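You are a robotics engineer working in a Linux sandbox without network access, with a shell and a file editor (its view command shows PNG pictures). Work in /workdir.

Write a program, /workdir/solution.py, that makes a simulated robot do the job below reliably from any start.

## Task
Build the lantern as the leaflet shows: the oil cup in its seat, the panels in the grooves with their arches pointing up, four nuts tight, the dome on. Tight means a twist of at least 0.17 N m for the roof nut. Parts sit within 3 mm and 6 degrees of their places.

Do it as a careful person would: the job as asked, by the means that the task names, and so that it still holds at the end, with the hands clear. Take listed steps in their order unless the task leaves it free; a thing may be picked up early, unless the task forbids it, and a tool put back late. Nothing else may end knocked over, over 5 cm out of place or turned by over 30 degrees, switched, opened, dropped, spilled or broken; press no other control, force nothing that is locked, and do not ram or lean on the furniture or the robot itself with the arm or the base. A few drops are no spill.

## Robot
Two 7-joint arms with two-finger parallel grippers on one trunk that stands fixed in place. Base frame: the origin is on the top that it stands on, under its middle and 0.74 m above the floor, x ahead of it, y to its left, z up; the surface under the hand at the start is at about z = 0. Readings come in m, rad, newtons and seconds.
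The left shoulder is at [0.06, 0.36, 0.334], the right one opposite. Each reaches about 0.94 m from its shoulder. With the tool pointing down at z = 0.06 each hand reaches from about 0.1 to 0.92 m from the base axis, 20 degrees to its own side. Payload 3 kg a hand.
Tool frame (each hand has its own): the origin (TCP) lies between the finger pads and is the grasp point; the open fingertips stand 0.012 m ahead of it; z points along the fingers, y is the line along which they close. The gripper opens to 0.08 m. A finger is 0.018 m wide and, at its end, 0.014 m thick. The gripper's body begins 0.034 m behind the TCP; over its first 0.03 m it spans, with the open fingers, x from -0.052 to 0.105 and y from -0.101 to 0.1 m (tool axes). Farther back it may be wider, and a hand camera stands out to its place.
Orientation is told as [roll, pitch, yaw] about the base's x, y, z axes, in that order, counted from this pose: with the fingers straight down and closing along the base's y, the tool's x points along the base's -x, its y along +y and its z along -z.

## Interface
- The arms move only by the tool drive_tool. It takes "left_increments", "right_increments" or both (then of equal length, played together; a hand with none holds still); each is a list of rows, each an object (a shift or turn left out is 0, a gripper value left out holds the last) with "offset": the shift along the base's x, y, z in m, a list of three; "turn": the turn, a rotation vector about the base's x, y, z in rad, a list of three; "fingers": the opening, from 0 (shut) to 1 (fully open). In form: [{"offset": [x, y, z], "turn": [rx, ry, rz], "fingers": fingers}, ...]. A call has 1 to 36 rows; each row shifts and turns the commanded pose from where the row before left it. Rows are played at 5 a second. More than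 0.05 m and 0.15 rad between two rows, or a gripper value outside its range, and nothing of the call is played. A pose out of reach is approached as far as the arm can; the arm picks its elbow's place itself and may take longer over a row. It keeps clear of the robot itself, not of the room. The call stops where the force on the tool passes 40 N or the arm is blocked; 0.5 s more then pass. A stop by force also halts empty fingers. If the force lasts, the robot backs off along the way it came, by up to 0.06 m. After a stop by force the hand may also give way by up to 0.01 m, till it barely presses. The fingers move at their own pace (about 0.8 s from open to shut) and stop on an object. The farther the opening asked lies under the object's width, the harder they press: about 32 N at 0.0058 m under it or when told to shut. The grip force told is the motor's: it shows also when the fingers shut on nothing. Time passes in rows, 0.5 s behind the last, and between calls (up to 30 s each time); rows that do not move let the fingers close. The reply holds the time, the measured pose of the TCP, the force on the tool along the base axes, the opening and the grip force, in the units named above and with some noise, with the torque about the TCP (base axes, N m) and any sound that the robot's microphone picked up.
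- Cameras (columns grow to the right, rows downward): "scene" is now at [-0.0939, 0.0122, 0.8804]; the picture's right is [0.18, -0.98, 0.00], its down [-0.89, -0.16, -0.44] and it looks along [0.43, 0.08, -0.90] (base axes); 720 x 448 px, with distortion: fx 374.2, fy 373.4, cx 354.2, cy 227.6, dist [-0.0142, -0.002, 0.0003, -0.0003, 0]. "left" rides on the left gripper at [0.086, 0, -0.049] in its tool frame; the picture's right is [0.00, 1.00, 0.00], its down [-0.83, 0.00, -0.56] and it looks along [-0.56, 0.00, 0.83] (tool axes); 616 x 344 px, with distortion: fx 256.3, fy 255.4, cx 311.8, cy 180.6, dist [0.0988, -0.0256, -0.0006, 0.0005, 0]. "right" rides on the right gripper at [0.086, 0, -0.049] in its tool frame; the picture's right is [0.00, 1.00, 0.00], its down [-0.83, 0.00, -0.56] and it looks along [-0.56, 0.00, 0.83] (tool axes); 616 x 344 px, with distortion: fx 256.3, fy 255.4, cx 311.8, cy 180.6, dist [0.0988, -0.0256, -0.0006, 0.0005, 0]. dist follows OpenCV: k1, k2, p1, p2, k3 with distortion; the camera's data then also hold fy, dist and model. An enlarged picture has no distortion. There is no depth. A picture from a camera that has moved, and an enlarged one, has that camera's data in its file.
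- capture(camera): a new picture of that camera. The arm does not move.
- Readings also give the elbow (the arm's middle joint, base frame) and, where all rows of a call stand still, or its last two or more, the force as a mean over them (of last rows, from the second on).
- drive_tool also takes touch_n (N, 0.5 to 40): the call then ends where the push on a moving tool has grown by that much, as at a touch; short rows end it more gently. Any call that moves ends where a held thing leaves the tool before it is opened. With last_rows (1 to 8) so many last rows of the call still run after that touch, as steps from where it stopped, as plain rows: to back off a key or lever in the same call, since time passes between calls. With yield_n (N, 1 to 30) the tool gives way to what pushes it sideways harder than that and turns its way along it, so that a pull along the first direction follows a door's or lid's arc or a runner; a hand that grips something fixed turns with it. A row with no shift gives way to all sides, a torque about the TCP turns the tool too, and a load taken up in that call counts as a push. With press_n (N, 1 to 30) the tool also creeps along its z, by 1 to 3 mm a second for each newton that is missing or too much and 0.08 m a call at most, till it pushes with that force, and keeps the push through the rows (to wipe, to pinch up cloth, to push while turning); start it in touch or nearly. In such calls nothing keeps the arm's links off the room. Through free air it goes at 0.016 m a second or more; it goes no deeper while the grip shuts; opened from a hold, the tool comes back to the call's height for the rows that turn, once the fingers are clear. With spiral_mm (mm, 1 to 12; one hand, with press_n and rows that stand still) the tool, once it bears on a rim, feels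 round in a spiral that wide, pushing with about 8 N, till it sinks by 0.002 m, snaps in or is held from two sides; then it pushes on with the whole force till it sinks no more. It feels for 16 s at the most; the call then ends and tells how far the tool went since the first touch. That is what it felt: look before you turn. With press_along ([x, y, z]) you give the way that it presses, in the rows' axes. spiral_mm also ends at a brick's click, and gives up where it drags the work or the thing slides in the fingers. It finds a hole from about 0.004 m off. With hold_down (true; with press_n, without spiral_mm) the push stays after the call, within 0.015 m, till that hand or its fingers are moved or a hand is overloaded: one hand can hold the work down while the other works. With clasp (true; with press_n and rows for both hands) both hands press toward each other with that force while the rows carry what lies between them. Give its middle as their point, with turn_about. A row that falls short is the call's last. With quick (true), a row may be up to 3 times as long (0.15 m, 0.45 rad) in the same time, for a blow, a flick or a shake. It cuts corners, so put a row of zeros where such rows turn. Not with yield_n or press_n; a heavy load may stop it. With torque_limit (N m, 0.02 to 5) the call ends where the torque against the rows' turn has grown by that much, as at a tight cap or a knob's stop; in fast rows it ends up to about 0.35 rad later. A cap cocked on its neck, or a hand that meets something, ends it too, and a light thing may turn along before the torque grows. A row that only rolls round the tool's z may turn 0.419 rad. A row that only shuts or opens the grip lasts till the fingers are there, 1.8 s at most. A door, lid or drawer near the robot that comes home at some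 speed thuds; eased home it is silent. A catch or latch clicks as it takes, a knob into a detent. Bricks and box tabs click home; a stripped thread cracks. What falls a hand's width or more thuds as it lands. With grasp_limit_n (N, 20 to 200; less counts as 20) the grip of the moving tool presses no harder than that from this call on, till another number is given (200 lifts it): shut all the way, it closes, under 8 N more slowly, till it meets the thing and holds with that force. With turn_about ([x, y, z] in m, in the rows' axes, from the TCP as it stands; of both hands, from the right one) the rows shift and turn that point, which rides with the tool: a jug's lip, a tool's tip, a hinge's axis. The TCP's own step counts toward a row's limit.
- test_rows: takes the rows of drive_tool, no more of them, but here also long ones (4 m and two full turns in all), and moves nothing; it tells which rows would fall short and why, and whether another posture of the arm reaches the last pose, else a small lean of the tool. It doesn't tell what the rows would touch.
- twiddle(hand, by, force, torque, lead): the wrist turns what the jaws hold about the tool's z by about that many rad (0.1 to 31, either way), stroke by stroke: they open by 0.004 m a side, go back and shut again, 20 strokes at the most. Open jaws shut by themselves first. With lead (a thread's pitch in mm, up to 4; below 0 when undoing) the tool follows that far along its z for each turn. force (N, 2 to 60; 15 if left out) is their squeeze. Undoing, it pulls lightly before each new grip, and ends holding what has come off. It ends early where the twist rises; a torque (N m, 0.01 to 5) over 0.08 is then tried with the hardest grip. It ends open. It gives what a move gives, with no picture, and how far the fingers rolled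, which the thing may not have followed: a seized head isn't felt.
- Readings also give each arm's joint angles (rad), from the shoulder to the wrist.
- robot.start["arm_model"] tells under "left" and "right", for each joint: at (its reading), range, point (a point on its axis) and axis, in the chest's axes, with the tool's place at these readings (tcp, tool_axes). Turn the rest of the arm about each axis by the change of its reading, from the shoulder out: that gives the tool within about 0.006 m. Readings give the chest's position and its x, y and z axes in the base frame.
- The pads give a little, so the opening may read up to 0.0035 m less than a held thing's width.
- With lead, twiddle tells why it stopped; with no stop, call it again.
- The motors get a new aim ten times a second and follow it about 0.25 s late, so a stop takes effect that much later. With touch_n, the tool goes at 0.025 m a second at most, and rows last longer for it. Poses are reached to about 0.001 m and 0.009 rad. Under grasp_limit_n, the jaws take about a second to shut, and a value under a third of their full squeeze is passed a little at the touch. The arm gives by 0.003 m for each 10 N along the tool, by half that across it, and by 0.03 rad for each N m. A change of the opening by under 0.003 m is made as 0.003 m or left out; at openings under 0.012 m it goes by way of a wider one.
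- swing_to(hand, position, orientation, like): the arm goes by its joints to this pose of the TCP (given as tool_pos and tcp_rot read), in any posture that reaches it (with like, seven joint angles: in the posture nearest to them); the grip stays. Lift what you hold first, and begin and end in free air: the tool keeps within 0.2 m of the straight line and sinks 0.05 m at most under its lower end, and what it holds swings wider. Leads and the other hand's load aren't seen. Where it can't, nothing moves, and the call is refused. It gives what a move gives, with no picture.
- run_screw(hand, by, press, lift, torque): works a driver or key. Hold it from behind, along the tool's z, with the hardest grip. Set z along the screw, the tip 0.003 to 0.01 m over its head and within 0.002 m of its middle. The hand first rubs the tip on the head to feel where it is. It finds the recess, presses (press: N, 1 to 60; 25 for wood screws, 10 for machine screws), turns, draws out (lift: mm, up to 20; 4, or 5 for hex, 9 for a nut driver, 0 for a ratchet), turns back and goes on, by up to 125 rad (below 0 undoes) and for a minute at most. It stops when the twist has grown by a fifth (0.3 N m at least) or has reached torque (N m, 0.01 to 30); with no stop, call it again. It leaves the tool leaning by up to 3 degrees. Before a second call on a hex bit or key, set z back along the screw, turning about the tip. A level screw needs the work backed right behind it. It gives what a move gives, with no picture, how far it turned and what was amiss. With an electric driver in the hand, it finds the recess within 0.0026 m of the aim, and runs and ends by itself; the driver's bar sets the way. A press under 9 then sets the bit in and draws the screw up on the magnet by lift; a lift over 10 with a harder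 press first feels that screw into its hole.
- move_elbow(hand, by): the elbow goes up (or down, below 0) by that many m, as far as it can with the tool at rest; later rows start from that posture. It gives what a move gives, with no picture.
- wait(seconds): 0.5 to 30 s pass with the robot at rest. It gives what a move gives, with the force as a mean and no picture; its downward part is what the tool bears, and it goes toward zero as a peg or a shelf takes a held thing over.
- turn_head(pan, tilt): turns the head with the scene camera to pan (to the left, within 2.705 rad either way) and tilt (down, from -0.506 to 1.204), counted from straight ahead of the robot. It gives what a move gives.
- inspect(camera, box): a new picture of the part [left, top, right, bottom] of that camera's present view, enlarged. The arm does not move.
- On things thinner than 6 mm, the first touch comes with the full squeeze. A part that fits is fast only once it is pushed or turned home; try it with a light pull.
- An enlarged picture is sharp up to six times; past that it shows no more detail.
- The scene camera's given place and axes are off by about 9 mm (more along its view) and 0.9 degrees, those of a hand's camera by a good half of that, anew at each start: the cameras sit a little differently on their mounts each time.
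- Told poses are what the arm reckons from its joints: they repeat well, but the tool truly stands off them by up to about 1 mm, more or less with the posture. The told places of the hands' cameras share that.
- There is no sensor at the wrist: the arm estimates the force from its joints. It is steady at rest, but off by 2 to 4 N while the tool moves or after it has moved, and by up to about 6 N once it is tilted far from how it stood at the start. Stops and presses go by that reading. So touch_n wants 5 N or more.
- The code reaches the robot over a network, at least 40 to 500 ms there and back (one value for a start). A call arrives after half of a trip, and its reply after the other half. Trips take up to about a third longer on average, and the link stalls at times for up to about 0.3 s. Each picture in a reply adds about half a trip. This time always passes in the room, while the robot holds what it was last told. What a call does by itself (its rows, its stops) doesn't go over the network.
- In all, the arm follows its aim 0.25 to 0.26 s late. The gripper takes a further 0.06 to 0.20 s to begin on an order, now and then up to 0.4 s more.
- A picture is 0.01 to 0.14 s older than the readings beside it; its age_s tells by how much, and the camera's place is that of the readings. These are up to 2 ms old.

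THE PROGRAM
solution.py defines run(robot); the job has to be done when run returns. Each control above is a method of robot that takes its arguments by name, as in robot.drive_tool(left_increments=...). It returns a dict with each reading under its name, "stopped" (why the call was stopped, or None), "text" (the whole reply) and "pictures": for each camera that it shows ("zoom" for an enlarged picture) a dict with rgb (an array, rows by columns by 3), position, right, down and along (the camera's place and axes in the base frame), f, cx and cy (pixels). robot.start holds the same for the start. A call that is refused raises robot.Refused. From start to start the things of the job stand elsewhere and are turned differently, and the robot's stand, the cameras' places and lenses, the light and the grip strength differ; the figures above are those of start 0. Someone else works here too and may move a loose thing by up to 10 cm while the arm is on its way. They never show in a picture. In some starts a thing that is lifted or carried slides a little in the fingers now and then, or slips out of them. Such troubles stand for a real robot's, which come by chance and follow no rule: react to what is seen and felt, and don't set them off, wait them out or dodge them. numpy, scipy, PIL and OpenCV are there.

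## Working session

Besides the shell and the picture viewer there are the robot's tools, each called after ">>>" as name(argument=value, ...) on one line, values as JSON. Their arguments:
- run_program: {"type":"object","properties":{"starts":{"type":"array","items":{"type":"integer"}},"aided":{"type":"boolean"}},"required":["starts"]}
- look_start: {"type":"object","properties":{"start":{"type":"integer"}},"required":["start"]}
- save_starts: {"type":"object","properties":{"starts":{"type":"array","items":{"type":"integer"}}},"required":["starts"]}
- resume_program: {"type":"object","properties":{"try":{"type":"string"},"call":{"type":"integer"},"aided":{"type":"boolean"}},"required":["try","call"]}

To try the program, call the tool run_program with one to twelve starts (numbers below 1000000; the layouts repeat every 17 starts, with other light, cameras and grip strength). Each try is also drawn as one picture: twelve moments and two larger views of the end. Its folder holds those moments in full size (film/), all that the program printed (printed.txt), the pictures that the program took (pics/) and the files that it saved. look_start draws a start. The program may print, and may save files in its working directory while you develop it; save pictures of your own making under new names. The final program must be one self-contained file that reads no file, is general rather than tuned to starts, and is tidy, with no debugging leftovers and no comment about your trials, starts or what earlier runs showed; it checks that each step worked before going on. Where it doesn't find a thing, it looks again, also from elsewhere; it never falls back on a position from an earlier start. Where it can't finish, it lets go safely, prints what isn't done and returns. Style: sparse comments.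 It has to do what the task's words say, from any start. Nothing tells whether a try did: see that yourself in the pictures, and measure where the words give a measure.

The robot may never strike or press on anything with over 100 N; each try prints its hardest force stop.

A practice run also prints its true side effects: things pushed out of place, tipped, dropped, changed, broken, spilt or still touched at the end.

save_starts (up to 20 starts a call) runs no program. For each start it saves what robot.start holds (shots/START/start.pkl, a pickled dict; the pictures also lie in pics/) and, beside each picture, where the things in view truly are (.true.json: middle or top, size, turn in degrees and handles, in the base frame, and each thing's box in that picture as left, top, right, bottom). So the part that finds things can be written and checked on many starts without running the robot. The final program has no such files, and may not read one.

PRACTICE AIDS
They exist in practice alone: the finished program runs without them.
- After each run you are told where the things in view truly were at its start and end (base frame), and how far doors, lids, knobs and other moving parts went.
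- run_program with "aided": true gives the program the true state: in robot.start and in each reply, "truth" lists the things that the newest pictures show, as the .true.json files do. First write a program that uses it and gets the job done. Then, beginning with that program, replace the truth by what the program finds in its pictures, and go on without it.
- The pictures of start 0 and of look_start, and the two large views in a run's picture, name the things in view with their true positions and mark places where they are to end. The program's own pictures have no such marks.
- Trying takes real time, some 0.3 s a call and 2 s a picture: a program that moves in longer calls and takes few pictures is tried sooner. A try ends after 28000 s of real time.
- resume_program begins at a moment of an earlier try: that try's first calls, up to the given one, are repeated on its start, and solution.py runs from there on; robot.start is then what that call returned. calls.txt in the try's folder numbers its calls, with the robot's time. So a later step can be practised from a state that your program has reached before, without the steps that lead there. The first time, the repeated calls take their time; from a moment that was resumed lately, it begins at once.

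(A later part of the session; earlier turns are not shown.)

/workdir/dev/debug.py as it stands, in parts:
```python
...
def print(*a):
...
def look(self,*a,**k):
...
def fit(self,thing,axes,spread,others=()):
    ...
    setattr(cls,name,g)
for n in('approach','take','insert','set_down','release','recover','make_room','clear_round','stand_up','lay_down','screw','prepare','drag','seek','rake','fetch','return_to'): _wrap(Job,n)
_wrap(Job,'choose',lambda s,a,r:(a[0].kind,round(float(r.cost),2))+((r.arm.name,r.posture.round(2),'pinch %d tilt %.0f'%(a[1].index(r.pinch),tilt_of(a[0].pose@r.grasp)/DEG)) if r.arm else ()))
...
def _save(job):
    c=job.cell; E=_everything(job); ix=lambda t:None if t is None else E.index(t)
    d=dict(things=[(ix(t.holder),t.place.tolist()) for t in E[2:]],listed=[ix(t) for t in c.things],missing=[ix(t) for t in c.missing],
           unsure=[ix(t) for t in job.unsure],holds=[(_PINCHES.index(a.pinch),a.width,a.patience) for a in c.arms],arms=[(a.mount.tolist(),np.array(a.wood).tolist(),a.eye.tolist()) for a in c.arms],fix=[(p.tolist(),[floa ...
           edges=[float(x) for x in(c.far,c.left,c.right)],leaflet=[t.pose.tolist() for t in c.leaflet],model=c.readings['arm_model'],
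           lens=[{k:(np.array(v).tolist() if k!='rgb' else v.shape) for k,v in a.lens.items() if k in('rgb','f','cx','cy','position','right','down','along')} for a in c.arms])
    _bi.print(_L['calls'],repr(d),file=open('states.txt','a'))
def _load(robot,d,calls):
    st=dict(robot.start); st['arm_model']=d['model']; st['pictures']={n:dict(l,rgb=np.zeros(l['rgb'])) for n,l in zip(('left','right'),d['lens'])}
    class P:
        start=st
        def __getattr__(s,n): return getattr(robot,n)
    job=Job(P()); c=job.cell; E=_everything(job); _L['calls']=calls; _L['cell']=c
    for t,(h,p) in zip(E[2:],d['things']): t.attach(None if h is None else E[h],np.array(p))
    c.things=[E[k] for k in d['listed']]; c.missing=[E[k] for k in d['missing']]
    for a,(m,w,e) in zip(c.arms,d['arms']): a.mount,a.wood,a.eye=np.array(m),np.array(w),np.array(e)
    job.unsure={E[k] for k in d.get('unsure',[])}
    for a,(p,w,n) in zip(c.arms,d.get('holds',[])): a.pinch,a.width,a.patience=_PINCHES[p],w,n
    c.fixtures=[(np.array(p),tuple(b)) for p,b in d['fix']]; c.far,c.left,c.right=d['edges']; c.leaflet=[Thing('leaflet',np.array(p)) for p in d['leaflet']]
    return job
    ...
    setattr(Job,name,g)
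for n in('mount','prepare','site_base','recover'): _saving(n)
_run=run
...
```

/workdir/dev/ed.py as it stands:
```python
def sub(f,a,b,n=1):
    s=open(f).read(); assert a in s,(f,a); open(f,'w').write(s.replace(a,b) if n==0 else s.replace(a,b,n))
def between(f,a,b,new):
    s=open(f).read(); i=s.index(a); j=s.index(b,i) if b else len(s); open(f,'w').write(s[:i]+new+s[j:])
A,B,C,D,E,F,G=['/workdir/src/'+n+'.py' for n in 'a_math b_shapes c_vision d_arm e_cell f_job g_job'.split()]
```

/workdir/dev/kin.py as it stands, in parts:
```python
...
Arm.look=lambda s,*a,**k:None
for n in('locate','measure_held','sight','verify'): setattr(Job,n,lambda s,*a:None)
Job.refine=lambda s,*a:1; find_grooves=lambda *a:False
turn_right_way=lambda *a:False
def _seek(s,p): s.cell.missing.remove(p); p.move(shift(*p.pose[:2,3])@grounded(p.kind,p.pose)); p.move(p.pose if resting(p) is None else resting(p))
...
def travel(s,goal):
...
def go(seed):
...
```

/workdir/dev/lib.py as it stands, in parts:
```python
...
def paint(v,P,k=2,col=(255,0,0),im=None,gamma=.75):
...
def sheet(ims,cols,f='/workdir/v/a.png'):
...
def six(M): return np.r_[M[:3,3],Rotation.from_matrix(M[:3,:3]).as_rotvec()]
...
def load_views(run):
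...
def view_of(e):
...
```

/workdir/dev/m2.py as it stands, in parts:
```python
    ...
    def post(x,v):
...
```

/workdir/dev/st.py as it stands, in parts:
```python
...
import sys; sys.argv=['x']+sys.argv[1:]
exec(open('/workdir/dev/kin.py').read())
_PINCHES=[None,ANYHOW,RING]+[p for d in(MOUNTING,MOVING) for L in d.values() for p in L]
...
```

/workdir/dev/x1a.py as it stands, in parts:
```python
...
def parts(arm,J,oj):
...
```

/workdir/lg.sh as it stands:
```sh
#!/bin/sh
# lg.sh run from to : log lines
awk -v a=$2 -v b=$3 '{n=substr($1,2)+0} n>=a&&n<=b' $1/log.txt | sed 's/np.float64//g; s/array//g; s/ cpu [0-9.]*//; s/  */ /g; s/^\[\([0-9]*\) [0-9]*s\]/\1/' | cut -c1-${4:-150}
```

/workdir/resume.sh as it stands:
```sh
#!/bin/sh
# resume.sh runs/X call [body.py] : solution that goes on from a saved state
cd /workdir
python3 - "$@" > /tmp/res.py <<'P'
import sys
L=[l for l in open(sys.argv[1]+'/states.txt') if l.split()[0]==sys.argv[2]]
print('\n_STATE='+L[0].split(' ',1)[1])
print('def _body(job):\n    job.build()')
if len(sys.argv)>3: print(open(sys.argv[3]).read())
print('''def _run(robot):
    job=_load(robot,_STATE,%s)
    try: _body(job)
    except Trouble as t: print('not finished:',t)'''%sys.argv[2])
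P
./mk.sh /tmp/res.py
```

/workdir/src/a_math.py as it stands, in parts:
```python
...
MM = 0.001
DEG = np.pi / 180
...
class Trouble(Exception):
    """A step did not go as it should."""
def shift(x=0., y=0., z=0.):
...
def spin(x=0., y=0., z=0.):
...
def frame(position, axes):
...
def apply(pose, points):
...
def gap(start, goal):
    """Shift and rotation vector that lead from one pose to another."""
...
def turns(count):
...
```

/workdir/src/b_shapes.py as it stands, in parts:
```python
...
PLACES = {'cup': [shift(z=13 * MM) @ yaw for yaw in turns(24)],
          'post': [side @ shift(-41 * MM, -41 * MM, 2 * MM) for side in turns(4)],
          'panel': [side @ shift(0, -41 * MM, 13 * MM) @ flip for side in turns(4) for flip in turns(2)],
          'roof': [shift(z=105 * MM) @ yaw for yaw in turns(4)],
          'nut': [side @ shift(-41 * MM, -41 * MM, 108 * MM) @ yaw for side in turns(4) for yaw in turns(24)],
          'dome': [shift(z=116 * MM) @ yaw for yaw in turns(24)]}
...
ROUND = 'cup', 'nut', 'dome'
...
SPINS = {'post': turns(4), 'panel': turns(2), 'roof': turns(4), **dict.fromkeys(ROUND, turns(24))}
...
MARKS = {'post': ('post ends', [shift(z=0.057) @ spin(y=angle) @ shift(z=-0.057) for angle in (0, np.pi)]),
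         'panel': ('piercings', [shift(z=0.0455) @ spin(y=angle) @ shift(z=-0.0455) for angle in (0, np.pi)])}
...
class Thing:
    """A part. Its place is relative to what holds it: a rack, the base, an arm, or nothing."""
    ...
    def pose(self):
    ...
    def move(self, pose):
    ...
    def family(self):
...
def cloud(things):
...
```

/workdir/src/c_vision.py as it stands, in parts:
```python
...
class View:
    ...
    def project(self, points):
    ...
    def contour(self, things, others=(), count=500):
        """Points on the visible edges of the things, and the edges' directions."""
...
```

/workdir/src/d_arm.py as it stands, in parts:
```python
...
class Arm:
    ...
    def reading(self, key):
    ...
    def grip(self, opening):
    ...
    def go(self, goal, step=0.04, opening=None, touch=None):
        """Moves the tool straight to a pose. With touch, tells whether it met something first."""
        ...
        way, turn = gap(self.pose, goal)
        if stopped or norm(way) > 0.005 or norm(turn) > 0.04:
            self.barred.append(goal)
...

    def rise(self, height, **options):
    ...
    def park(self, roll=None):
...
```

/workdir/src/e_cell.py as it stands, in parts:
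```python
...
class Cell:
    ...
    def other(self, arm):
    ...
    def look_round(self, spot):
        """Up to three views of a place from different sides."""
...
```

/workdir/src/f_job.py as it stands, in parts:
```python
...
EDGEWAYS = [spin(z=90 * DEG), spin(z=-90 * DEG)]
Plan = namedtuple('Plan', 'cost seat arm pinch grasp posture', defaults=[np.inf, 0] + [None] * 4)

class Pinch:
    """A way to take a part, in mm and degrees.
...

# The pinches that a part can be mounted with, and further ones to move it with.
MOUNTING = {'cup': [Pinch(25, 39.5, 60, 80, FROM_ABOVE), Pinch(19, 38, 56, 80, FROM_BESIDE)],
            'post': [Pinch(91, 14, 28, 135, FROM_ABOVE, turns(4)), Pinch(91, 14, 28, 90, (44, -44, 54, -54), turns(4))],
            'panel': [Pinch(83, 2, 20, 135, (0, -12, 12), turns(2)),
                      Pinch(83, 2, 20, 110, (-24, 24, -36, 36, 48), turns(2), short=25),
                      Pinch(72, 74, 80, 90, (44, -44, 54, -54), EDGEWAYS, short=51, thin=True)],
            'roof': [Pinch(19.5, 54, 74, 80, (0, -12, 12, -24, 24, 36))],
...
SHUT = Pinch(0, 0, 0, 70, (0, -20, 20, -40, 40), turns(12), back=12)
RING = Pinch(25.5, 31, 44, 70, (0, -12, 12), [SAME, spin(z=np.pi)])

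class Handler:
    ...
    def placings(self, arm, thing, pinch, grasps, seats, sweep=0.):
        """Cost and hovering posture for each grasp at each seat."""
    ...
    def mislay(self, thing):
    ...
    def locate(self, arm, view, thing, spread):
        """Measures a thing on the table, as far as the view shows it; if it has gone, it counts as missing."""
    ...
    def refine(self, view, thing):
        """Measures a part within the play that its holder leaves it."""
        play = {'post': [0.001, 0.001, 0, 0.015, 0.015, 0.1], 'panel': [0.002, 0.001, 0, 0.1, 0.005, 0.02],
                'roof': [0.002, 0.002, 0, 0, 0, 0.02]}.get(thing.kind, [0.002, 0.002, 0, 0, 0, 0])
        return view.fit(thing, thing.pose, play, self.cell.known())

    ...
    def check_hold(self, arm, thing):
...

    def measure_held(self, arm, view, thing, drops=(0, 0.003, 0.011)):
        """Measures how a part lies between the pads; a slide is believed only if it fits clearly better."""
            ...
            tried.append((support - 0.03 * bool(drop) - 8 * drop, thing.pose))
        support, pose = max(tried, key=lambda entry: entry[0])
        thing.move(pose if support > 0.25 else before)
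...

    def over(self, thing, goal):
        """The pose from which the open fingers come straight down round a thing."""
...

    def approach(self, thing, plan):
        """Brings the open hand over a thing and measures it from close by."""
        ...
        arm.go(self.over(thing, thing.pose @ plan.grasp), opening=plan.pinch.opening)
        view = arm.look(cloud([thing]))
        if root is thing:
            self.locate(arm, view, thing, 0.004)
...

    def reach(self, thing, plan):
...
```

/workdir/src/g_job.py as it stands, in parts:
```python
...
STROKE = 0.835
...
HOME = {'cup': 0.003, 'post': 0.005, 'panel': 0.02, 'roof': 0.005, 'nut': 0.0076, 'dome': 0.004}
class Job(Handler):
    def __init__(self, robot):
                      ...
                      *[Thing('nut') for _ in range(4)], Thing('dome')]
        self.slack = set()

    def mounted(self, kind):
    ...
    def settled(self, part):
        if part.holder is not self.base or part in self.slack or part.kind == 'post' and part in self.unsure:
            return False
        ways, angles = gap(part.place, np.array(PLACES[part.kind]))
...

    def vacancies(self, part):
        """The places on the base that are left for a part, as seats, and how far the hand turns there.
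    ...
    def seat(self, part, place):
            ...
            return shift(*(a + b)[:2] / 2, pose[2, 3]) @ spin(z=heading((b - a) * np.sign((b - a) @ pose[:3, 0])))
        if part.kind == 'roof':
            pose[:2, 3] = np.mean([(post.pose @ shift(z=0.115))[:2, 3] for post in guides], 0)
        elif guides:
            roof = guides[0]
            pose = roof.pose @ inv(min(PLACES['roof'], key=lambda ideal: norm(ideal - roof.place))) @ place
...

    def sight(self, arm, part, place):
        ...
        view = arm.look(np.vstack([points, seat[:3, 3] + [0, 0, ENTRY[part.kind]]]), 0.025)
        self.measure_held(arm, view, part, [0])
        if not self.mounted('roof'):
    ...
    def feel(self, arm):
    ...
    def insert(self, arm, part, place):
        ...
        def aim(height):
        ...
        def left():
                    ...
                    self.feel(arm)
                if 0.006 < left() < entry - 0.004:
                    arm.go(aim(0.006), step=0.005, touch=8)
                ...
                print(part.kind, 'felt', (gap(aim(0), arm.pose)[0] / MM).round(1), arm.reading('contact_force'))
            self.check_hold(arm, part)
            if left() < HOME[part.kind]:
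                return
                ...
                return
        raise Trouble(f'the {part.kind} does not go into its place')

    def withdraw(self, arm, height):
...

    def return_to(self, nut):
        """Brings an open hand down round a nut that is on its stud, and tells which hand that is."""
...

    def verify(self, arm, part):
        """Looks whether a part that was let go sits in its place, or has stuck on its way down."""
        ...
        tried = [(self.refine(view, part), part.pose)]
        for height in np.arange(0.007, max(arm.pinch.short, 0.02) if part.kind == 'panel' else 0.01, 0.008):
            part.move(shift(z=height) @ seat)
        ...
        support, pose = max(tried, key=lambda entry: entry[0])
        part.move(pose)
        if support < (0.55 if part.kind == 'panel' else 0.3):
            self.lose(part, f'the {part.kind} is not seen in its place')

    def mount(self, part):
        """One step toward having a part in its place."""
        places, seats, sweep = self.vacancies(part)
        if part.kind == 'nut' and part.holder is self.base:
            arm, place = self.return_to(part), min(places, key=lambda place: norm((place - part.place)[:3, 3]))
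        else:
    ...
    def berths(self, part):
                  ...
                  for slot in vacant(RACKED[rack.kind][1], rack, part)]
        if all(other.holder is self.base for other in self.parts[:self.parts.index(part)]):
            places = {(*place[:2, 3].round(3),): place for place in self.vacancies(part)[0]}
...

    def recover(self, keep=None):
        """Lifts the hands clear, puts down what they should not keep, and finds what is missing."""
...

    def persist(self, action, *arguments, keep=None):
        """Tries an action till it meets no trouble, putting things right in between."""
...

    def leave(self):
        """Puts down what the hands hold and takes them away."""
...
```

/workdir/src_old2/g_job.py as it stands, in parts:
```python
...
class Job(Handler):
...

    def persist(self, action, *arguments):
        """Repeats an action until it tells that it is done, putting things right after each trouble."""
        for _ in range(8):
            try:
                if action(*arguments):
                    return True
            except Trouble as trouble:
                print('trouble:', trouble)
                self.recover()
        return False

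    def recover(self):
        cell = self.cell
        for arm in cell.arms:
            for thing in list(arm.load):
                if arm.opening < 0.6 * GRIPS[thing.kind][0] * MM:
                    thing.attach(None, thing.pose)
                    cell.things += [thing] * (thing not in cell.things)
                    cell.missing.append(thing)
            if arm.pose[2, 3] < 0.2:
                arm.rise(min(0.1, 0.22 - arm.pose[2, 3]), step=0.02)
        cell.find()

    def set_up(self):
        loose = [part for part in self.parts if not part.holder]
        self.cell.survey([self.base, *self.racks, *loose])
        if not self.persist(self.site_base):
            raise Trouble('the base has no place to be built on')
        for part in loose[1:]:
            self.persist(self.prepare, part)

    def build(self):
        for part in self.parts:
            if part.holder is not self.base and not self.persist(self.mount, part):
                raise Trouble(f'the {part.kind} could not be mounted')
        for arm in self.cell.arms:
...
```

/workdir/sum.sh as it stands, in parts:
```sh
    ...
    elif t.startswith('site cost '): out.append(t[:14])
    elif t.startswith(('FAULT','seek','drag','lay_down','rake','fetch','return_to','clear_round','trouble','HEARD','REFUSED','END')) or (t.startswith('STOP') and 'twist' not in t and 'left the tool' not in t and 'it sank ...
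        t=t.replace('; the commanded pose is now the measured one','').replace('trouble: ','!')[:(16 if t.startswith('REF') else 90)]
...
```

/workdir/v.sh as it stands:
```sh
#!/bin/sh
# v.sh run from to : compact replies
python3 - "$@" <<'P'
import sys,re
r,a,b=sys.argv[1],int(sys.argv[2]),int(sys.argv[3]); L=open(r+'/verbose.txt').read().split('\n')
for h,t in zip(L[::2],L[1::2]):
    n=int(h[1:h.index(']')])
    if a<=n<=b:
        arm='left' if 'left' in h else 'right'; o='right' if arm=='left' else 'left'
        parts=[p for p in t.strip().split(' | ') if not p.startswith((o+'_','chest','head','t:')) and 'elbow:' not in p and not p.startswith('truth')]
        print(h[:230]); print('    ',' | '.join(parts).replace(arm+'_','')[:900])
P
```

```bash
cd /workdir; cat > /tmp/e.py <<'P'
exec(open('/workdir/dev/ed.py').read())
sub(F,"""            'panel': [Pinch(83, 2, 20, 135, (0, -12, 12), turns(2)),
                      Pinch(83, 2, 20, 110, (-24, 24, -36, 36, 48), turns(2), short=25),
""","""            'panel': [Pinch(83, 2, 20, 105, (0, -12, 12, -24, 24, -36, 36, 48), turns(2), short=35),
""")
sub(F,"# The pinches that a part can be mounted with, and further ones to move it with.\n","""# The pinches that a part can be mounted with, and further ones to move it with.
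# A panel slides the last of its way by itself: held down there, it would lever the posts over.
""")
sub(F,"RING = Pinch(","BY_STUD = Pinch(121, 6, 40, 70, [0])\nRING = Pinch(")
sub(F,"""        play = {'post': [0.001, 0.001, 0, 0.015, 0.015, 0.1], 'panel': [0.002, 0.001, 0, 0.1, 0.005, 0.02],
""","""        lean = 0.02 if thing.holder is self.base else 0.1
        play = {'post': [0.001, 0.001, 0, 0.015, 0.015, 0.1], 'panel': [0.002, 0.001, 0, lean, 0.005, 0.02],
""")
between(F,"    def measure_held(","        support, pose = max(tried, key","""    def measure_held(self, arm, view, thing, slides=SLIDES):
        \"\"\"Measures how a part lies between the pads; a slide is believed only if it fits clearly better.\"\"\"
        self.check_hold(arm, thing)
        before, known, tried = thing.pose, self.cell.known(), []
        play = [0.0002, 0.0006, 0, 0.008, 0.015, 0.01] if thing.kind in MARKS else [0.001, 0.0006, 0, 0.003, 0.003, 0]
        level = frame(arm.pose[:3, 3], [np.cross(arm.pose[:3, 1], [0, 0, 1]), arm.pose[:3, 1], [0, 0, 1]])
        for drop, aside, doubt in slides:
            thing.move(shift(z=-drop) @ before)
            if thing.kind in ROUND:
                support = view.fit(thing, level, [0.0003 + aside, 0.0006, 0.004 * (not aside), 0, 0, 0], known)
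            else:
                if doubt:
                    view.fit(thing, level, [aside, 0, 0.004 * (not aside), 0, 0, 0], known)
                support = view.fit(thing, arm.pose, play, known)
            tried.append((support - doubt, thing.pose))
""")
sub(F,"Plan = namedtuple(","""# How far a part may have slid down or aside between the pads, and how much better it then has to fit.
SLIDES = (0, 0, 0), (0.003, 0, 0.055), (0.011, 0, 0.12), (0, 0.003, 0.08)
Plan = namedtuple(""")
sub(G,"self.measure_held(arm, view, part, [0])","self.measure_held(arm, view, part, SLIDES[:1])")
between(F,"    def approach(","        view = arm.look(cloud([thing]))\n        if root",'''    def hover(self, thing, plan):
        """Brings the open hand over a thing."""
        arm, root, planned = plan.arm, thing.holder or thing, thing.pose
        self.cell.other(arm).park()
        arm.travel(plan.posture)
        self.locate(arm, arm.look(cloud(root.family()), 0.02), root, 0.014)
        if norm(gap(planned, thing.pose)[0]) > 0.01:
            raise Trouble(f'the {thing.kind} stands off the place that was planned for')
        arm.go(self.over(thing, thing.pose @ plan.grasp), opening=plan.pinch.opening)

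    def approach(self, thing, plan):
        """Brings the open hand over a thing and measures it from close by."""
        arm, root = plan.arm, thing.holder or thing
        self.hover(thing, plan)
''')
sub(D,"norm(way) > 0.005 or","norm(way) > 0.007 or")
sub(G,"        self.slack = set()\n","        self.done, self.slack, self.leaning, self.panels_checked = set(), set(), set(), False\n")
sub(G,"""        if part.holder is not self.base or part in self.slack or part.kind == 'post' and part in self.unsure:
""","""        if part.holder is not self.base or part in self.slack | self.leaning or part.kind == 'post' and part in self.unsure:
""")
between(G,"                if 0.006 < left() < entry","            self.check_hold(arm, part)\n            if left()","""                if 0 < left() < entry - 0.004:
                    arm.go(aim(0), step=0.005, touch=8)
            elif arm.go(aim(-0.004), step=0.002, touch=6) and left() > HOME[part.kind] - 0.0005:
                print(part.kind, 'left', (gap(aim(0), arm.pose)[0] / MM).round(1), arm.reading('contact_force'))
                self.feel(arm)
                print(part.kind, 'felt', (gap(aim(0), arm.pose)[0] / MM).round(1), arm.reading('contact_force'))
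            print(part.kind, 'left', (gap(aim(0), arm.pose)[0] / MM).round(1), arm.reading('contact_force'))
""")
sub(G,"""        raise Trouble(f'the {part.kind} does not go into its place')
""","""        if part.kind == 'roof':
            self.doubt_posts()
        raise Trouble(f'the {part.kind} does not go into its place')
""")
between(G,"    def return_to(","    def verify(",'''    def corner_plan(self, part, pinch):
        """The cheapest plan to reach down to a mounted post or nut with room to turn the hand both ways."""
        seats, plans = [(part.pose @ yaw, 0) for yaw in turns(24)], []
        for arm in self.cell.arms:
            costs, postures = self.placings(arm, part, pinch, pinch.poses[:1], seats, STROKE)
            plans.append(Plan(costs.min(), 0, arm, pinch, pinch.poses[costs.argmin()], postures[0, costs.argmin()]))
        plan = min(plans, key=lambda plan: plan.cost)
        if np.isinf(plan.cost):
            raise Trouble(f'no hand reaches the {part.kind} on the lantern')
        return plan

    def return_to(self, nut):
        """Brings an open hand down round a nut that is on its stud, and tells which hand that is."""
        plan = self.corner_plan(nut, MOUNTING['nut'][0])
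        self.approach(nut, plan)
        self.reach(nut, plan)
        plan.arm.pinch = plan.pinch
        plan.arm.go(plan.arm.pose @ spin(z=STROKE))
        return plan.arm

    def plumb(self, post):
        """The pose of a mounted post if it stood straight."""
        places = [place @ turn for place in PLACES['post'] for turn in SPINS['post']]
        return self.base.pose @ min(places, key=lambda place: norm(place - post.place))

    def leans(self, view, post):
        """Whether a post is seen to lean so far that it will not right itself."""
        before, seat, supports = post.pose, self.plumb(post), []
        for play in (0.015, 0.1):
            post.move(seat)
            supports.append(view.fit(post, seat, [0.001, 0.001, 0, play, play, 0.07], self.cell.known()))
        far = post.pose[2, 2] < np.cos(2 * DEG)
        post.move(before)
        return far and supports[1] > max(supports[0] + 0.1, 0.55)

    def doubt_posts(self):
        self.leaning = set(self.mounted('post'))
        self.done -= self.leaning
        self.panels_checked = False

    def straighten(self, post):
        """Sets a mounted post upright by closing the fingers on its stud from two sides."""
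        post.move(self.plumb(post))
        plan = self.corner_plan(post, BY_STUD)
        arm = plan.arm
        self.hover(post, plan)
        self.reach(post, plan)
        for angle in (-45, 45, -45):
            arm.go(post.pose @ plan.grasp @ spin(z=angle * DEG))
            arm.grip(0)
            caught = abs(arm.opening - BY_STUD.width) < 0.002
            arm.grip(BY_STUD.opening)
        arm.rise(0.06, step=0.02)
        if not caught:
            raise Trouble('the fingers did not close well on the stud')
        self.leaning.remove(post)

    def check_panels(self):
        """Looks at the panels from several sides while they can still be put right."""
        supports = {panel: [] for panel in self.mounted('panel')}
        for view in self.cell.look_round(self.base.pose[:3, 3]):
            view.fit(self.base, self.base.pose, [0.006, 0.006, 0, 0, 0, 0.07], self.cell.known())
            for panel in supports:
                before = panel.pose
                if abs(apply(inv(before), view.pose[:3, 3])[1]) > 0.03:
                    supports[panel].append(self.refine(view, panel))
                    panel.move(before)
        print('not t panels', [np.round(s, 2) for s in supports.values()])
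        self.panels_checked = True
        for panel in supports:
            if max(supports[panel], default=1) < 0.6:
                self.done.remove(panel)
                self.mislay(panel)

''')
sub(G,"np.arange(0.007, max(arm.pinch.short, 0.02) if part.kind == 'panel' else 0.01, 0.008)","np.arange(0.007, 0.01 + arm.pinch.short, 0.008)")
sub(G,"""        part.move(pose)
        if support < (0.55""","""        part.move(pose)
        if part.kind in MARKS and any(self.leans(view, post) for post in self.mounted('post')):
            self.doubt_posts()
        if support < (0.55""")
sub(G,"""        places, seats, sweep = self.vacancies(part)
        if part.kind == 'nut' and part.holder""","""        places, seats, sweep = self.vacancies(part)
        self.panels_checked &= part.kind != 'panel'
        if part.kind == 'nut' and part.holder""")
sub(G,"if all(other.holder is self.base for other in self.parts[:self.parts.index(part)]):","if all(other.holder is self.base or other.kind == part.kind for other in self.parts[:self.parts.index(part)]):")
sub(G,"def recover(self, keep=None):","def recover(self, keep):")
between(G,"    def persist(","    def leave(",'''    def persist(self, action, *arguments):
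        """Tries an action till it meets no trouble, putting things right in between."""
        for attempt in range(12):
            try:
                if attempt or self.cell.missing:
                    self.recover(self.due() if action == self.advance else None)
                return action(*arguments)
            except Trouble as trouble:
                print('trouble:', trouble)
        raise Trouble('too many troubles in one step')

    def due(self):
        """The first part, in the leaflet's order, that is not done."""
        return next((part for part in self.parts if part not in self.done), None)

    def advance(self):
        part = self.due()
        if self.settled(part):
            self.done.add(part)
        elif part in self.leaning and part.holder is self.base:
            self.straighten(part)
        elif part.kind == 'roof' and not self.panels_checked:
            self.check_panels()
        else:
            self.mount(part)

    def build(self):
        steps = dict.fromkeys(self.parts, 0)
        while self.due():
            steps[self.due()] += 1
            if steps[self.due()] > 14:
                raise Trouble(f'the {self.due().kind} could not be mounted')
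            self.persist(self.advance)

''')
sub('/workdir/dev/debug.py',"'fetch','return_to')","'fetch','return_to','straighten','check_panels','doubt_posts')")
sub('/workdir/dev/debug.py',"for n in('mount','prepare','site_base','recover')","for n in('mount','prepare','site_base','recover','straighten','check_panels')")
sub('/workdir/dev/debug.py',"    job.unsure={","    job.leaning={E[k] for k in d.get('leaning',[])}; job.slack={E[k] for k in d.get('slack',[])}; job.panels_checked=d.get('checked',False)\n    job.unsure={")
sub('/workdir/dev/debug.py',"           unsure=[","           leaning=[ix(t) for t in job.leaning],slack=[ix(t) for t in job.slack],checked=bool(job.panels_checked),unsure=[")
sub('/workdir/dev/debug.py',"""    c.fixtures=[(np""","""    while job.due() and job.settled(job.due()): job.done.add(job.due())
    c.fixtures=[(np""")
sub('/workdir/sum.sh',"'return_to',","'return_to','straighten','doubt',")
sub('/workdir/dev/kin.py',"'sight','verify')","'sight','verify','leans')")
sub('/workdir/dev/kin.py',"turn_right_way=lambda","Job.check_panels=lambda s:setattr(s,'panels_checked',True)\nturn_right_way=lambda")
P
python3 /tmp/e.py; cat > /tmp/body.py <<'P'
def _body(job):
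    job.doubt_posts(); job.build()
P
./resume.sh runs/039_start64 417 /tmp/body.py; python3 dev/kin.py 0:17 2>&1 | cut -c1-200
```

```text
0 OK 48s 436 !moved nut [0.26 0.01] | !anyhow | !moved nut [ 0.48 -0.21]
2 OK 46s 439 !anyhow | !moved nut [ 0.26 -0.43] | !moved nut [ 0.51 -0.09]
1 OK 105s 453 !drag [-6. -3.] | !moved nut [0.1 0.1] | !dear post 5.93
3 OK 46s 415 !moved nut [ 0.48 -0.41]
4 OK 49s 468 !moved nut [ 0.22 -0.1 ] | !moved nut [ 0.31 -0.23] | !moved nut [0.45 0.03]
5 OK 51s 442 !moved nut [ 0.26 -0.17] | !moved nut [ 0.3  -0.22]
6 OK 58s 491 !moved nut [0.21 0.08] | !anyhow | !moved nut [0.15 0.27] | !moved nut [0.51 0.14] | !moved nut [0.32 0.27]
7 OK 61s 455 !moved nut [ 0.17 -0.22] | !moved nut [ 0.3  -0.32] | !moved nut [ 0.37 -0.12]
8 OK 61s 491 !moved nut [ 0.2  -0.23] | !anyhow | !moved nut [ 0.39 -0.39] | !moved nut [ 0.36 -0.45] | !moved nut [ 0.48 -0.13] | !moved nut [ 0.35 -0.18] | !dear cup 4.25
9 OK 44s 421 !moved nut [ 0.33 -0.3 ]
10 OK 51s 454 !moved nut [ 0.28 -0.38] | !anyhow | !moved nut [ 0.45 -0.22] | !moved nut [0.55 0.34]
11 OK 55s 450 !moved nut [ 0.18 -0.06] | !moved nut [0.39 0.29] | !dear post 4.75
12 OK 63s 443 !anyhow | !moved nut [ 0.44 -0.31] | !moved nut [ 0.4  -0.28]
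13 OK 57s 421 !moved nut [0.26 0.2 ]
15 OK 52s 434 !anyhow | !moved nut [ 0.47 -0.25] | !moved nut [ 0.4  -0.19]
16 OK 53s 446 !anyhow | !moved nut [ 0.27 -0.36] | !moved nut [ 0.23 -0.04] | !moved nut [ 0.4  -0.23]
14 OK 147s 434 !drag [10.  9.] | !moved nut [ 0.34 -0.52] | !dear post 3.50
```

>>> resume_program(try="039_start64", call=417, aided=true)

```text
start 64: the program ran to its end; ended at 1972 s after 594 calls; force stops 0; side effects: none; picture: runs/040_start64/film.png
truly, at the start (base frame, m): lantern base middle [0.359, 0.181, 0.009], turned -32.0 degrees; oil cup middle [0.479, 0.23, 0.013], turned 138.0 degrees; lantern roof middle [0.364, -0.06, 0.009], turned 153.0 degrees; grooved post middle [0.283, 0.5, 0.064], turned -85.0 degrees; pierced panel middle [0.507, 0.423, 0.052], turned -67.0 degrees; grooved post middle [0.287, 0.448, 0.064], turned -85.0 degrees; pierced panel middle [0.544, 0.438, 0.052], turned -67.0 degrees; grooved post middle [0.291, 0.396, 0.064], turned -85.0 degrees; pierced panel middle [0.581, 0.454, 0.052], turned -67.0 degrees; grooved post middle [0.295, 0.344, 0.064], turned -85.0 degrees; pierced panel middle [0.618, 0.469, 0.052], turned -67.0 degrees; lantern dome middle [0.425, -0.213, 0.039], turned -88.0 degrees; roof nut middle [0.17, 0.121, 0.012], turned 11.0 degrees; roof nut middle [0.164, -0.047, 0.012], turned 74.0 degrees; roof nut middle [0.564, 0.21, 0.012], turned -165.0 degrees; roof nut middle [0.241, 0.2, 0.012], turned 162.0 degrees
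truly, at the end (base frame, m): lantern base middle [0.359, 0.18, 0.009], turned -36.0 degrees; oil cup middle [0.36, 0.181, 0.026], turned 102.0 degrees; lantern roof middle [0.359, 0.181, 0.114], turned 55.0 degrees; grooved post middle [0.302, 0.171, 0.06], turned -39.0 degrees; pierced panel middle [0.325, 0.204, 0.059], turned -125.0 degrees; grooved post middle [0.35, 0.237, 0.06], turned -129.0 degrees; pierced panel middle [0.335, 0.147, 0.059], turned -35.0 degrees; grooved post middle [0.369, 0.123, 0.06], turned 52.0 degrees; pierced panel middle [0.383, 0.214, 0.059], turned 145.0 degrees; grooved post middle [0.416, 0.19, 0.06], turned 141.0 degrees; pierced panel middle [0.392, 0.156, 0.059], turned -125.0 degrees; lantern dome middle [0.359, 0.18, 0.155], turned 116.0 degrees; roof nut middle [0.369, 0.123, 0.125], turned -67.0 degrees; roof nut middle [0.416, 0.19, 0.125], turned 51.0 degrees; roof nut middle [0.35, 0.237, 0.126], turned 121.0 degrees; roof nut middle [0.302, 0.171, 0.126], turned 163.0 degrees
[709] not t panels [array([0.85, 0.81, 0.8 ]), array([0.86, 0.88, 0.81]), array([0.77, 0.83, 0.8 ]), array([0.88, 0.81, 0.84])]
```

```bash
cd /workdir; ./sum.sh runs/040_start64; python3 dev/lean.py runs/040_start64; python3 dev/tr.py runs/040_start64 $(grep -o 'fit v[0-9]* base' runs/040_start64/log.txt | tr -dc '0-9\n' | head -6) | grep -v 'cup\|panel' | cut -c1-70; ./v.sh runs/040_start64 424 436 | grep -o 'contact_force: [^|]*\|opening: [^|]*' | paste - - 
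```

```text
== runs/040_start64
417:doubt_posts | 417:straighten post | 522:!the panel cannot be brought to its place as it is held | 539:panel 48.7 | 549:panel 48.8 | 559:panel 48.5 | 561:!the panel does not go into its place | 573:panel 48.2 | 583:panel 47.7 | 593:panel 47.2 | 607:panel 47.2 | 617:panel 46.9 | 627:panel 47.1 | 638:seek panel | 655:lay_down panel | 709:not t panels [array([0.85, 0.81, 0.8 ]), array([0.86, 0.88, 0.81]), array([0.77, 0.83, 0.8 | T4 | T4 | T5 | T4 | T5 | T5 | 946:nut 7.4 | T5 | T4 | 1011:END cpu 65.302056796
runs/040_start64 422():[3, 5, 5]
422 tool [ 44.  39. 194.] x [0.71 0.7  0.  ]
    post   [-41.4 -41.2  60. ] yaw 0 tilt 0
    post   [-44.8  41.6  60. ] yaw -90 tilt 5
    post   [ 44.3 -40.7  60. ] yaw 89 tilt 3
    post   [45.6 40.3 60. ] yaw -180 tilt 5
438 tool [ 43. -40. 193.] x [ 0.69 -0.73 -0.  ]
    post   [-41.4 -41.2  60. ] yaw 0 tilt 0
    post   [-39.9  41.1  60. ] yaw -90 tilt 0
    post   [ 41.2 -41.4  60. ] yaw 89 tilt 0
    post   [42.  40.4 60. ] yaw -180 tilt 0
454 tool [-39.  40. 194.] x [ 0.7  -0.71  0.  ]
    post   [-41.4 -41.2  60. ] yaw 0 tilt 0
    post   [-39.9  41.1  60. ] yaw -90 tilt 0
    post   [ 41.2 -41.4  60. ] yaw 89 tilt 0
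    post   [42.  40.4 60. ] yaw -180 tilt 0
470 tool [-40. -41. 194.] x [-0.71 -0.71  0.  ]
    post   [-41.4 -41.2  60. ] yaw 0 tilt 0
    post   [-39.9  41.1  60. ] yaw -90 tilt 0
    post   [ 41.2 -41.4  60. ] yaw 89 tilt 0
    post   [42.  40.4 60. ] yaw -180 tilt 0
499 tool [ -1. -43. 237.] x [-1.    0.01  0.  ]
    post   [-40.6 -40.7  60. ] yaw 0 tilt 0
    post   [-39.9  41.1  60. ] yaw -90 tilt 0
    post   [ 41.2 -41.4  60. ] yaw 89 tilt 0
    post   [42.  40.4 60. ] yaw -180 tilt 0
501 tool [ -0. -42. 200.] x [-1. -0. -0.]
    post   [-40.6 -40.7  60. ] yaw 0 tilt 0
    post   [-39.9  41.1  60. ] yaw -90 tilt 0
    post   [ 41.2 -41.4  60. ] yaw 89 tilt 0
    post   [42.  40.4 60. ] yaw -180 tilt 0
contact_force: [3.5, 2.6, 2.7] 	opening: 0.0401 
contact_force: [1.2, 1.5, 3.3] 	opening: 0.0401 
contact_force: [0.5, 1.2, 1.7] 	opening: 0.0401 
contact_force: [0.3, 1.4, 1.4] 	opening: 0.0049 
contact_force: [0.8, 0.7, 0.7] 	opening: 0.0401 
contact_force: [2.3, 1.8, 2.7] 	opening: 0.0401 
contact_force: [2.3, 2.2, 2.9] 	opening: 0.0049 
contact_force: [2.4, 2.1, 2.9] 	opening: 0.0399 
contact_force: [1.0, 2.7, 0.2] 	opening: 0.0399 
contact_force: [0.8, 3.1, 0.2] 	opening: 0.0051 
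contact_force: [1.7, 2.5, 0.0] 	opening: 0.0403 
contact_force: [1.4, -0.2, 0.0] 	opening: 0.0403 
contact_force: [-0.8, 1.2, 1.2] 	opening: 0.0201 
```

```bash
cd /workdir; ./lg.sh runs/040_start64 512 541 130; ./v.sh runs/040_start64 536 540 | cut -c1-420;  python3 dev/tr.py runs/040_start64 531 532 541 542| grep -v cup; python3 show.py runs/040_start64 2 529 531 532 542
```

```text
514 fit v514 panel rack 0.94 mv [ 0.6 -0.2 0. ] [ 0. 0. -0.1] 
516 fit v516 panel 0.84 mv [ 0. 0.5 -0. ] [-1.1 2.6 0.1] err [ 0.3 -0.2 -0.6] -0.0 tilt 2.9/3
516 take panel 
522 ## trouble: the panel cannot be brought to its place as it is held
522 recover panel
529 insert left panel 
530 fit v530 panel* 0.56 mv [-0.9 0.5 0. ] [ 0.1 0.1 -0.5] err [-1.2 0.4 -0.7] 0.0 tilt 0.2/0
530 fit v530 panel* 0.30 mv [ 0. 0. -6.3] [-0. -0. -0.] err [ -0.5 -0.1 -10. ] 0.5 tilt 0.2/0
530 fit v530 panel* 0.57 mv [ 0.8 -1.1 0. ] [-0.4 -0. -0.9] err [ 0.4 -0.9 -10. ] -0.4 tilt 0.5/0
530 fit v530 panel* 0.29 mv [0. 0. 0.3] [-0. -0. -0.] err [ -0.5 -0.1 -11.4] 0.5 tilt 0.2/0
530 fit v530 panel* 0.50 mv [0.5 0.3 0. ] [ 0.1 -0.3 0.8] err [ -0.2 0.1 -11.4] 1.3 tilt 0.2/0
530 fit v530 panel* 0.37 mv [1.8 2.9 0. ] [-0. -0. -0.] err [ 1.4 2.8 -0.7] 0.5 tilt 0.2/0
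530 fit v530 panel* 0.44 mv [-0.4 0.6 0. ] [ 0.2 -0.1 -0.7] err [ 1. 3.3 -0.7] -0.2 tilt 0.1/0
530 fit v530 base 0.62 mv [0.5 0.1 0. ] [0. 0. 0.2] err [ 0.1 -0.8 0. ] -0.2 tilt 0.0/0
532 fit v532 panel* 0.57 mv [-0.4 -0. -0. ] [-0.1 0.1 -0.2] err [-1.5 0.7 -1.6] -0.5 tilt 0.1/1
532 fit v532 panel* 0.52 mv [-0. 0. 4.3] [-0. -0. 0.] err [-1.2 0.7 -0.4] -0.3 tilt 0.1/1
532 fit v532 panel* 0.58 mv [-0.4 0. 0. ] [-0. 0.2 -0.1] err [-1.4 0.7 -0.4] -0.4 tilt 0.2/1
532 fit v532 panel* 0.44 mv [ 0. -0. -1.9] [-0. -0. 0.] err [ -1.2 0.7 -14.5] -0.3 tilt 0.1/1
532 fit v532 panel* 0.49 mv [-0.3 0.3 0. ] [ 0.1 0.2 -0.2] err [ -1.4 0.9 -14.5] -0.5 tilt 0.2/1
532 fit v532 panel* 0.50 mv [ 0.3 0.4 -0. ] [-0. -0. 0.] err [-0.9 1.1 -1.6] -0.3 tilt 0.1/1
532 fit v532 panel* 0.55 mv [0. 0.4 0. ] [ 0.2 -0.1 -0.2] err [-1. 1.3 -1.6] -0.5 tilt 0.4/1
532 fit v532 base 0.59 mv [0.3 0. 0. ] [ 0. 0. -0.2] err [ 0.4 -0.8 0. ] -0.4 tilt 0.0/0
533 fit v533 panel* 0.55 mv [-0.3 0.1 0. ] [ 0. 0.1 -0.2] err [-1.7 0.8 -1.6] -0.7 tilt 0.1/1
533 fit v533 base 0.53 mv [ 0.2 0.2 -0. ] [0. 0. 0.1] err [ 0.6 -0.6 0. ] -0.3 tilt 0.0/0
533 fit v533 post 0.70 mv [-0. -0.3 0. ] [ 0. 0.1 -1. ] err [-0. -0.6 -0.5] -0.5 tilt 0.0/0
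533 fit v533 post 0.72 mv [ 0.2 -0.3 -0. ] [ 0.1 0.2 -0.1] err [ 0.3 -0.4 -0.5] -0.4 tilt 0.3/0
538 STOP drive_tool stopped in row 3 (left hand): it sank and bears again, or is held from two sides; the commanded pose is now th
539 ## panel left [-1.2 3.1 48.7] [ 0.5 1.3 -0.2]
[536] drive_tool {'left_increments': '1 rows sum [ 0.14  0.07 -2.37] [-0.08  0.34  0.42] []'} 
     tool_pos: [0.3258, 0.2009, 0.1902] | tcp_rot: [0.002, 0.002, -2.126] | contact_force: [0.4, 0.3, 0.0] | wrist_torque: [-0.12, 0.23, 0.07] | opening: 0.0021 | grasp_force: 20.2 | joint angles: [1.328, -0.735, -0.956, 2.929, -0.803, 0.871, -1.023] | left joints allow a turn about the tool's z of: [2.967, -4.363]
[537] drive_tool {'left_increments': '5 rows sum [ 0.34  0.07 -9.97] [-0.   -0.19 -0.15] []', 'touch_n': 6} 
     tool_pos: [0.3267, 0.2008, 0.1875] | tcp_rot: [0.003, 0.001, -2.128] | contact_force: [0.7, -0.5, 0.7] | wrist_torque: [0.01, 0.29, 0.12] | opening: 0.0021 | grasp_force: 20.0 | joint angles: [1.34, -0.731, -0.976, 2.929, -0.817, 0.864, -1.018] | left joints allow a turn about the tool's z of: [2.967, -4.363] | stopped in row 4 (left hand): the force on the tool changed by as much as was asked; the commanded pos
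[538] drive_tool {'left_increments': '3 rows sum [0 0 0] [0. 0. 0.] []', 'press_n': 8, 'press_along': [0, 0, -1], 'spiral_mm': 4} 
     tool_pos: [0.3248, 0.2042, 0.1808] | tcp_rot: [0.002, -0.014, -2.093] | contact_force: [0.1, 1.9, 1.4] | mean force: [1.43, 1.52, 7.07] | wrist_torque: [-0.14, 0.24, 0.09] | opening: 0.0021 | grasp_force: 20.4 | joint angles: [1.312, -0.709, -0.977, 2.944, -0.803, 0.822, -1.011] | left joints allow a turn about the tool's z of: [2.793, -4.363] | the left tool went since the first touch: [-0.0024, 0.0036, -0.0066
[539] drive_tool {'left_increments': '10 rows sum [  1.34  -3.23 -49.57] [ 0.79 -0.66 -2.04] []', 'touch_n': 8} 
     tool_pos: [0.3249, 0.2041, 0.1799] | tcp_rot: [0.004, -0.017, -2.093] | contact_force: [0.5, 1.3, -0.2] | wrist_torque: [0.06, 0.26, 0.05] | opening: 0.0021 | grasp_force: 20.1 | joint angles: [1.311, -0.703, -0.979, 2.946, -0.801, 0.813, -1.014] | left joints allow a turn about the tool's z of: [2.793, -4.363] | stopped in row 2 (left hand): the force on the tool changed by as much as was asked; the commanded p
[540] drive_tool {'left_increments': '1 rows sum [0. 0. 2.] [0. 0. 0.] []'} 
     tool_pos: [0.3253, 0.2038, 0.1818] | tcp_rot: [-0.002, -0.011, -2.101] | contact_force: [0.5, 0.8, -0.8] | wrist_torque: [0.07, 0.31, 0.09] | opening: 0.0021 | grasp_force: 20.2 | joint angles: [1.314, -0.707, -0.972, 2.941, -0.798, 0.829, -1.021] | left joints allow a turn about the tool's z of: [2.967, -4.363]Traceback (most recent call last):
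  File "/workdir/dev/tr.py", line 5, in <module>
    T=V[i]['truth']; b=[u for u in T if u['name']=='lantern base']
      ~^^^
KeyError: 531
```

View /workdir/v/a.png

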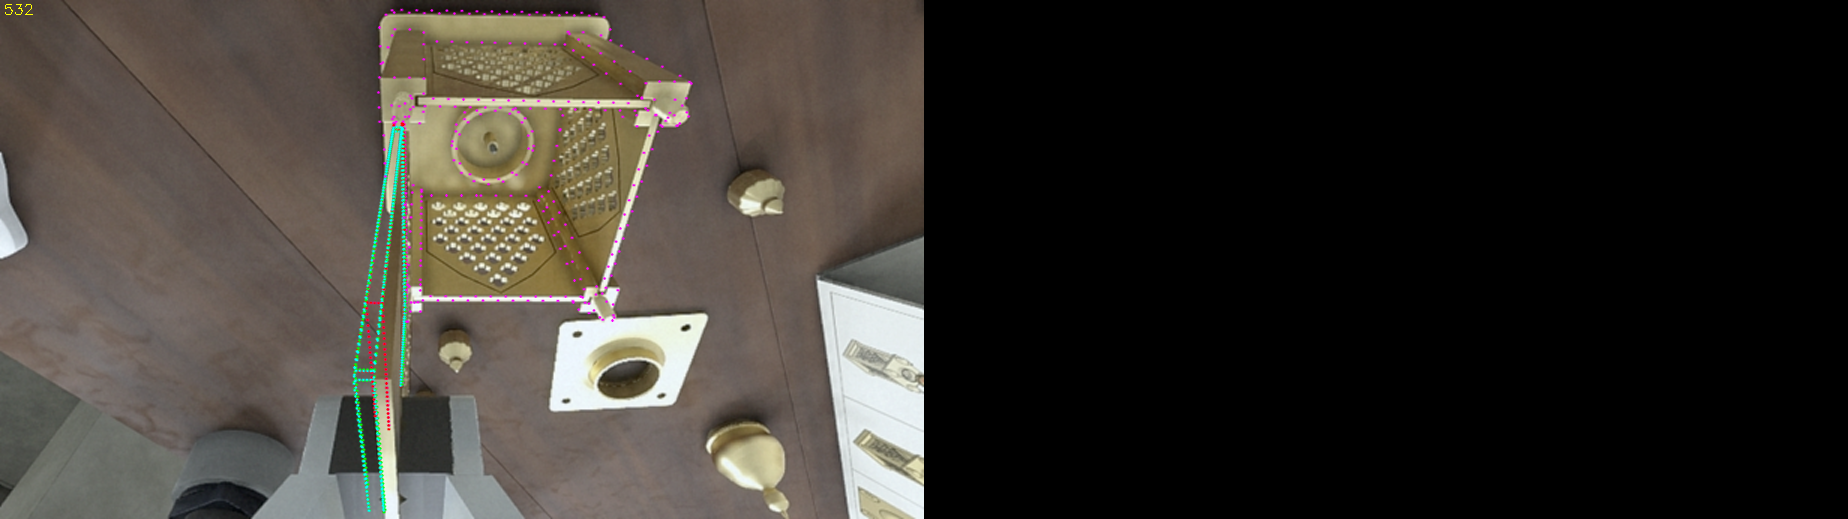

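```bash
cd /workdir; cat > dev/q5.py <<'P'
exec(open('/workdir/dev/lib.py').read())
V=load_views(sys.argv[1]); ims=[]
for i in map(int,sys.argv[2:]):
    e=V[i]; v=view_of(e)
    known=[Thing(k,p) for k,p,h in e['state']]
    for t in known: t.load=[]
    t=[t for t,(k,p,h) in zip(known,e['state']) if h==e['arm']][0]
    print(i,(six(inv(e['tool'])@t.pose)[:3]*1000).round(1),(inv(e['tool'])@t.pose)[:3,:3].round(3)[1])
    P=v.contour([t],[],150)[0]; im=paint(v,P,k=3); x=int(v.project(P)[:,0].mean()*3); x=np.clip(x,220,im.shape[1]-220)
    ims.append(im[:,x-220:x+220])
sheet(ims,len(ims))
P
python3 dev/q5.py runs/040_start64 499 530 532 533
```

```text
499 [ 0.2  0.  83.7] [-0. -1.  0.]
530 [ 0.4  0.  83.2] [-0. -1. -0.]
532 [ 0.3 -1.  83.2] [ 0.01 -1.    0.  ]
533 [ 0.1 -1.3 83.2] [ 0.01 -1.    0.  ]
```

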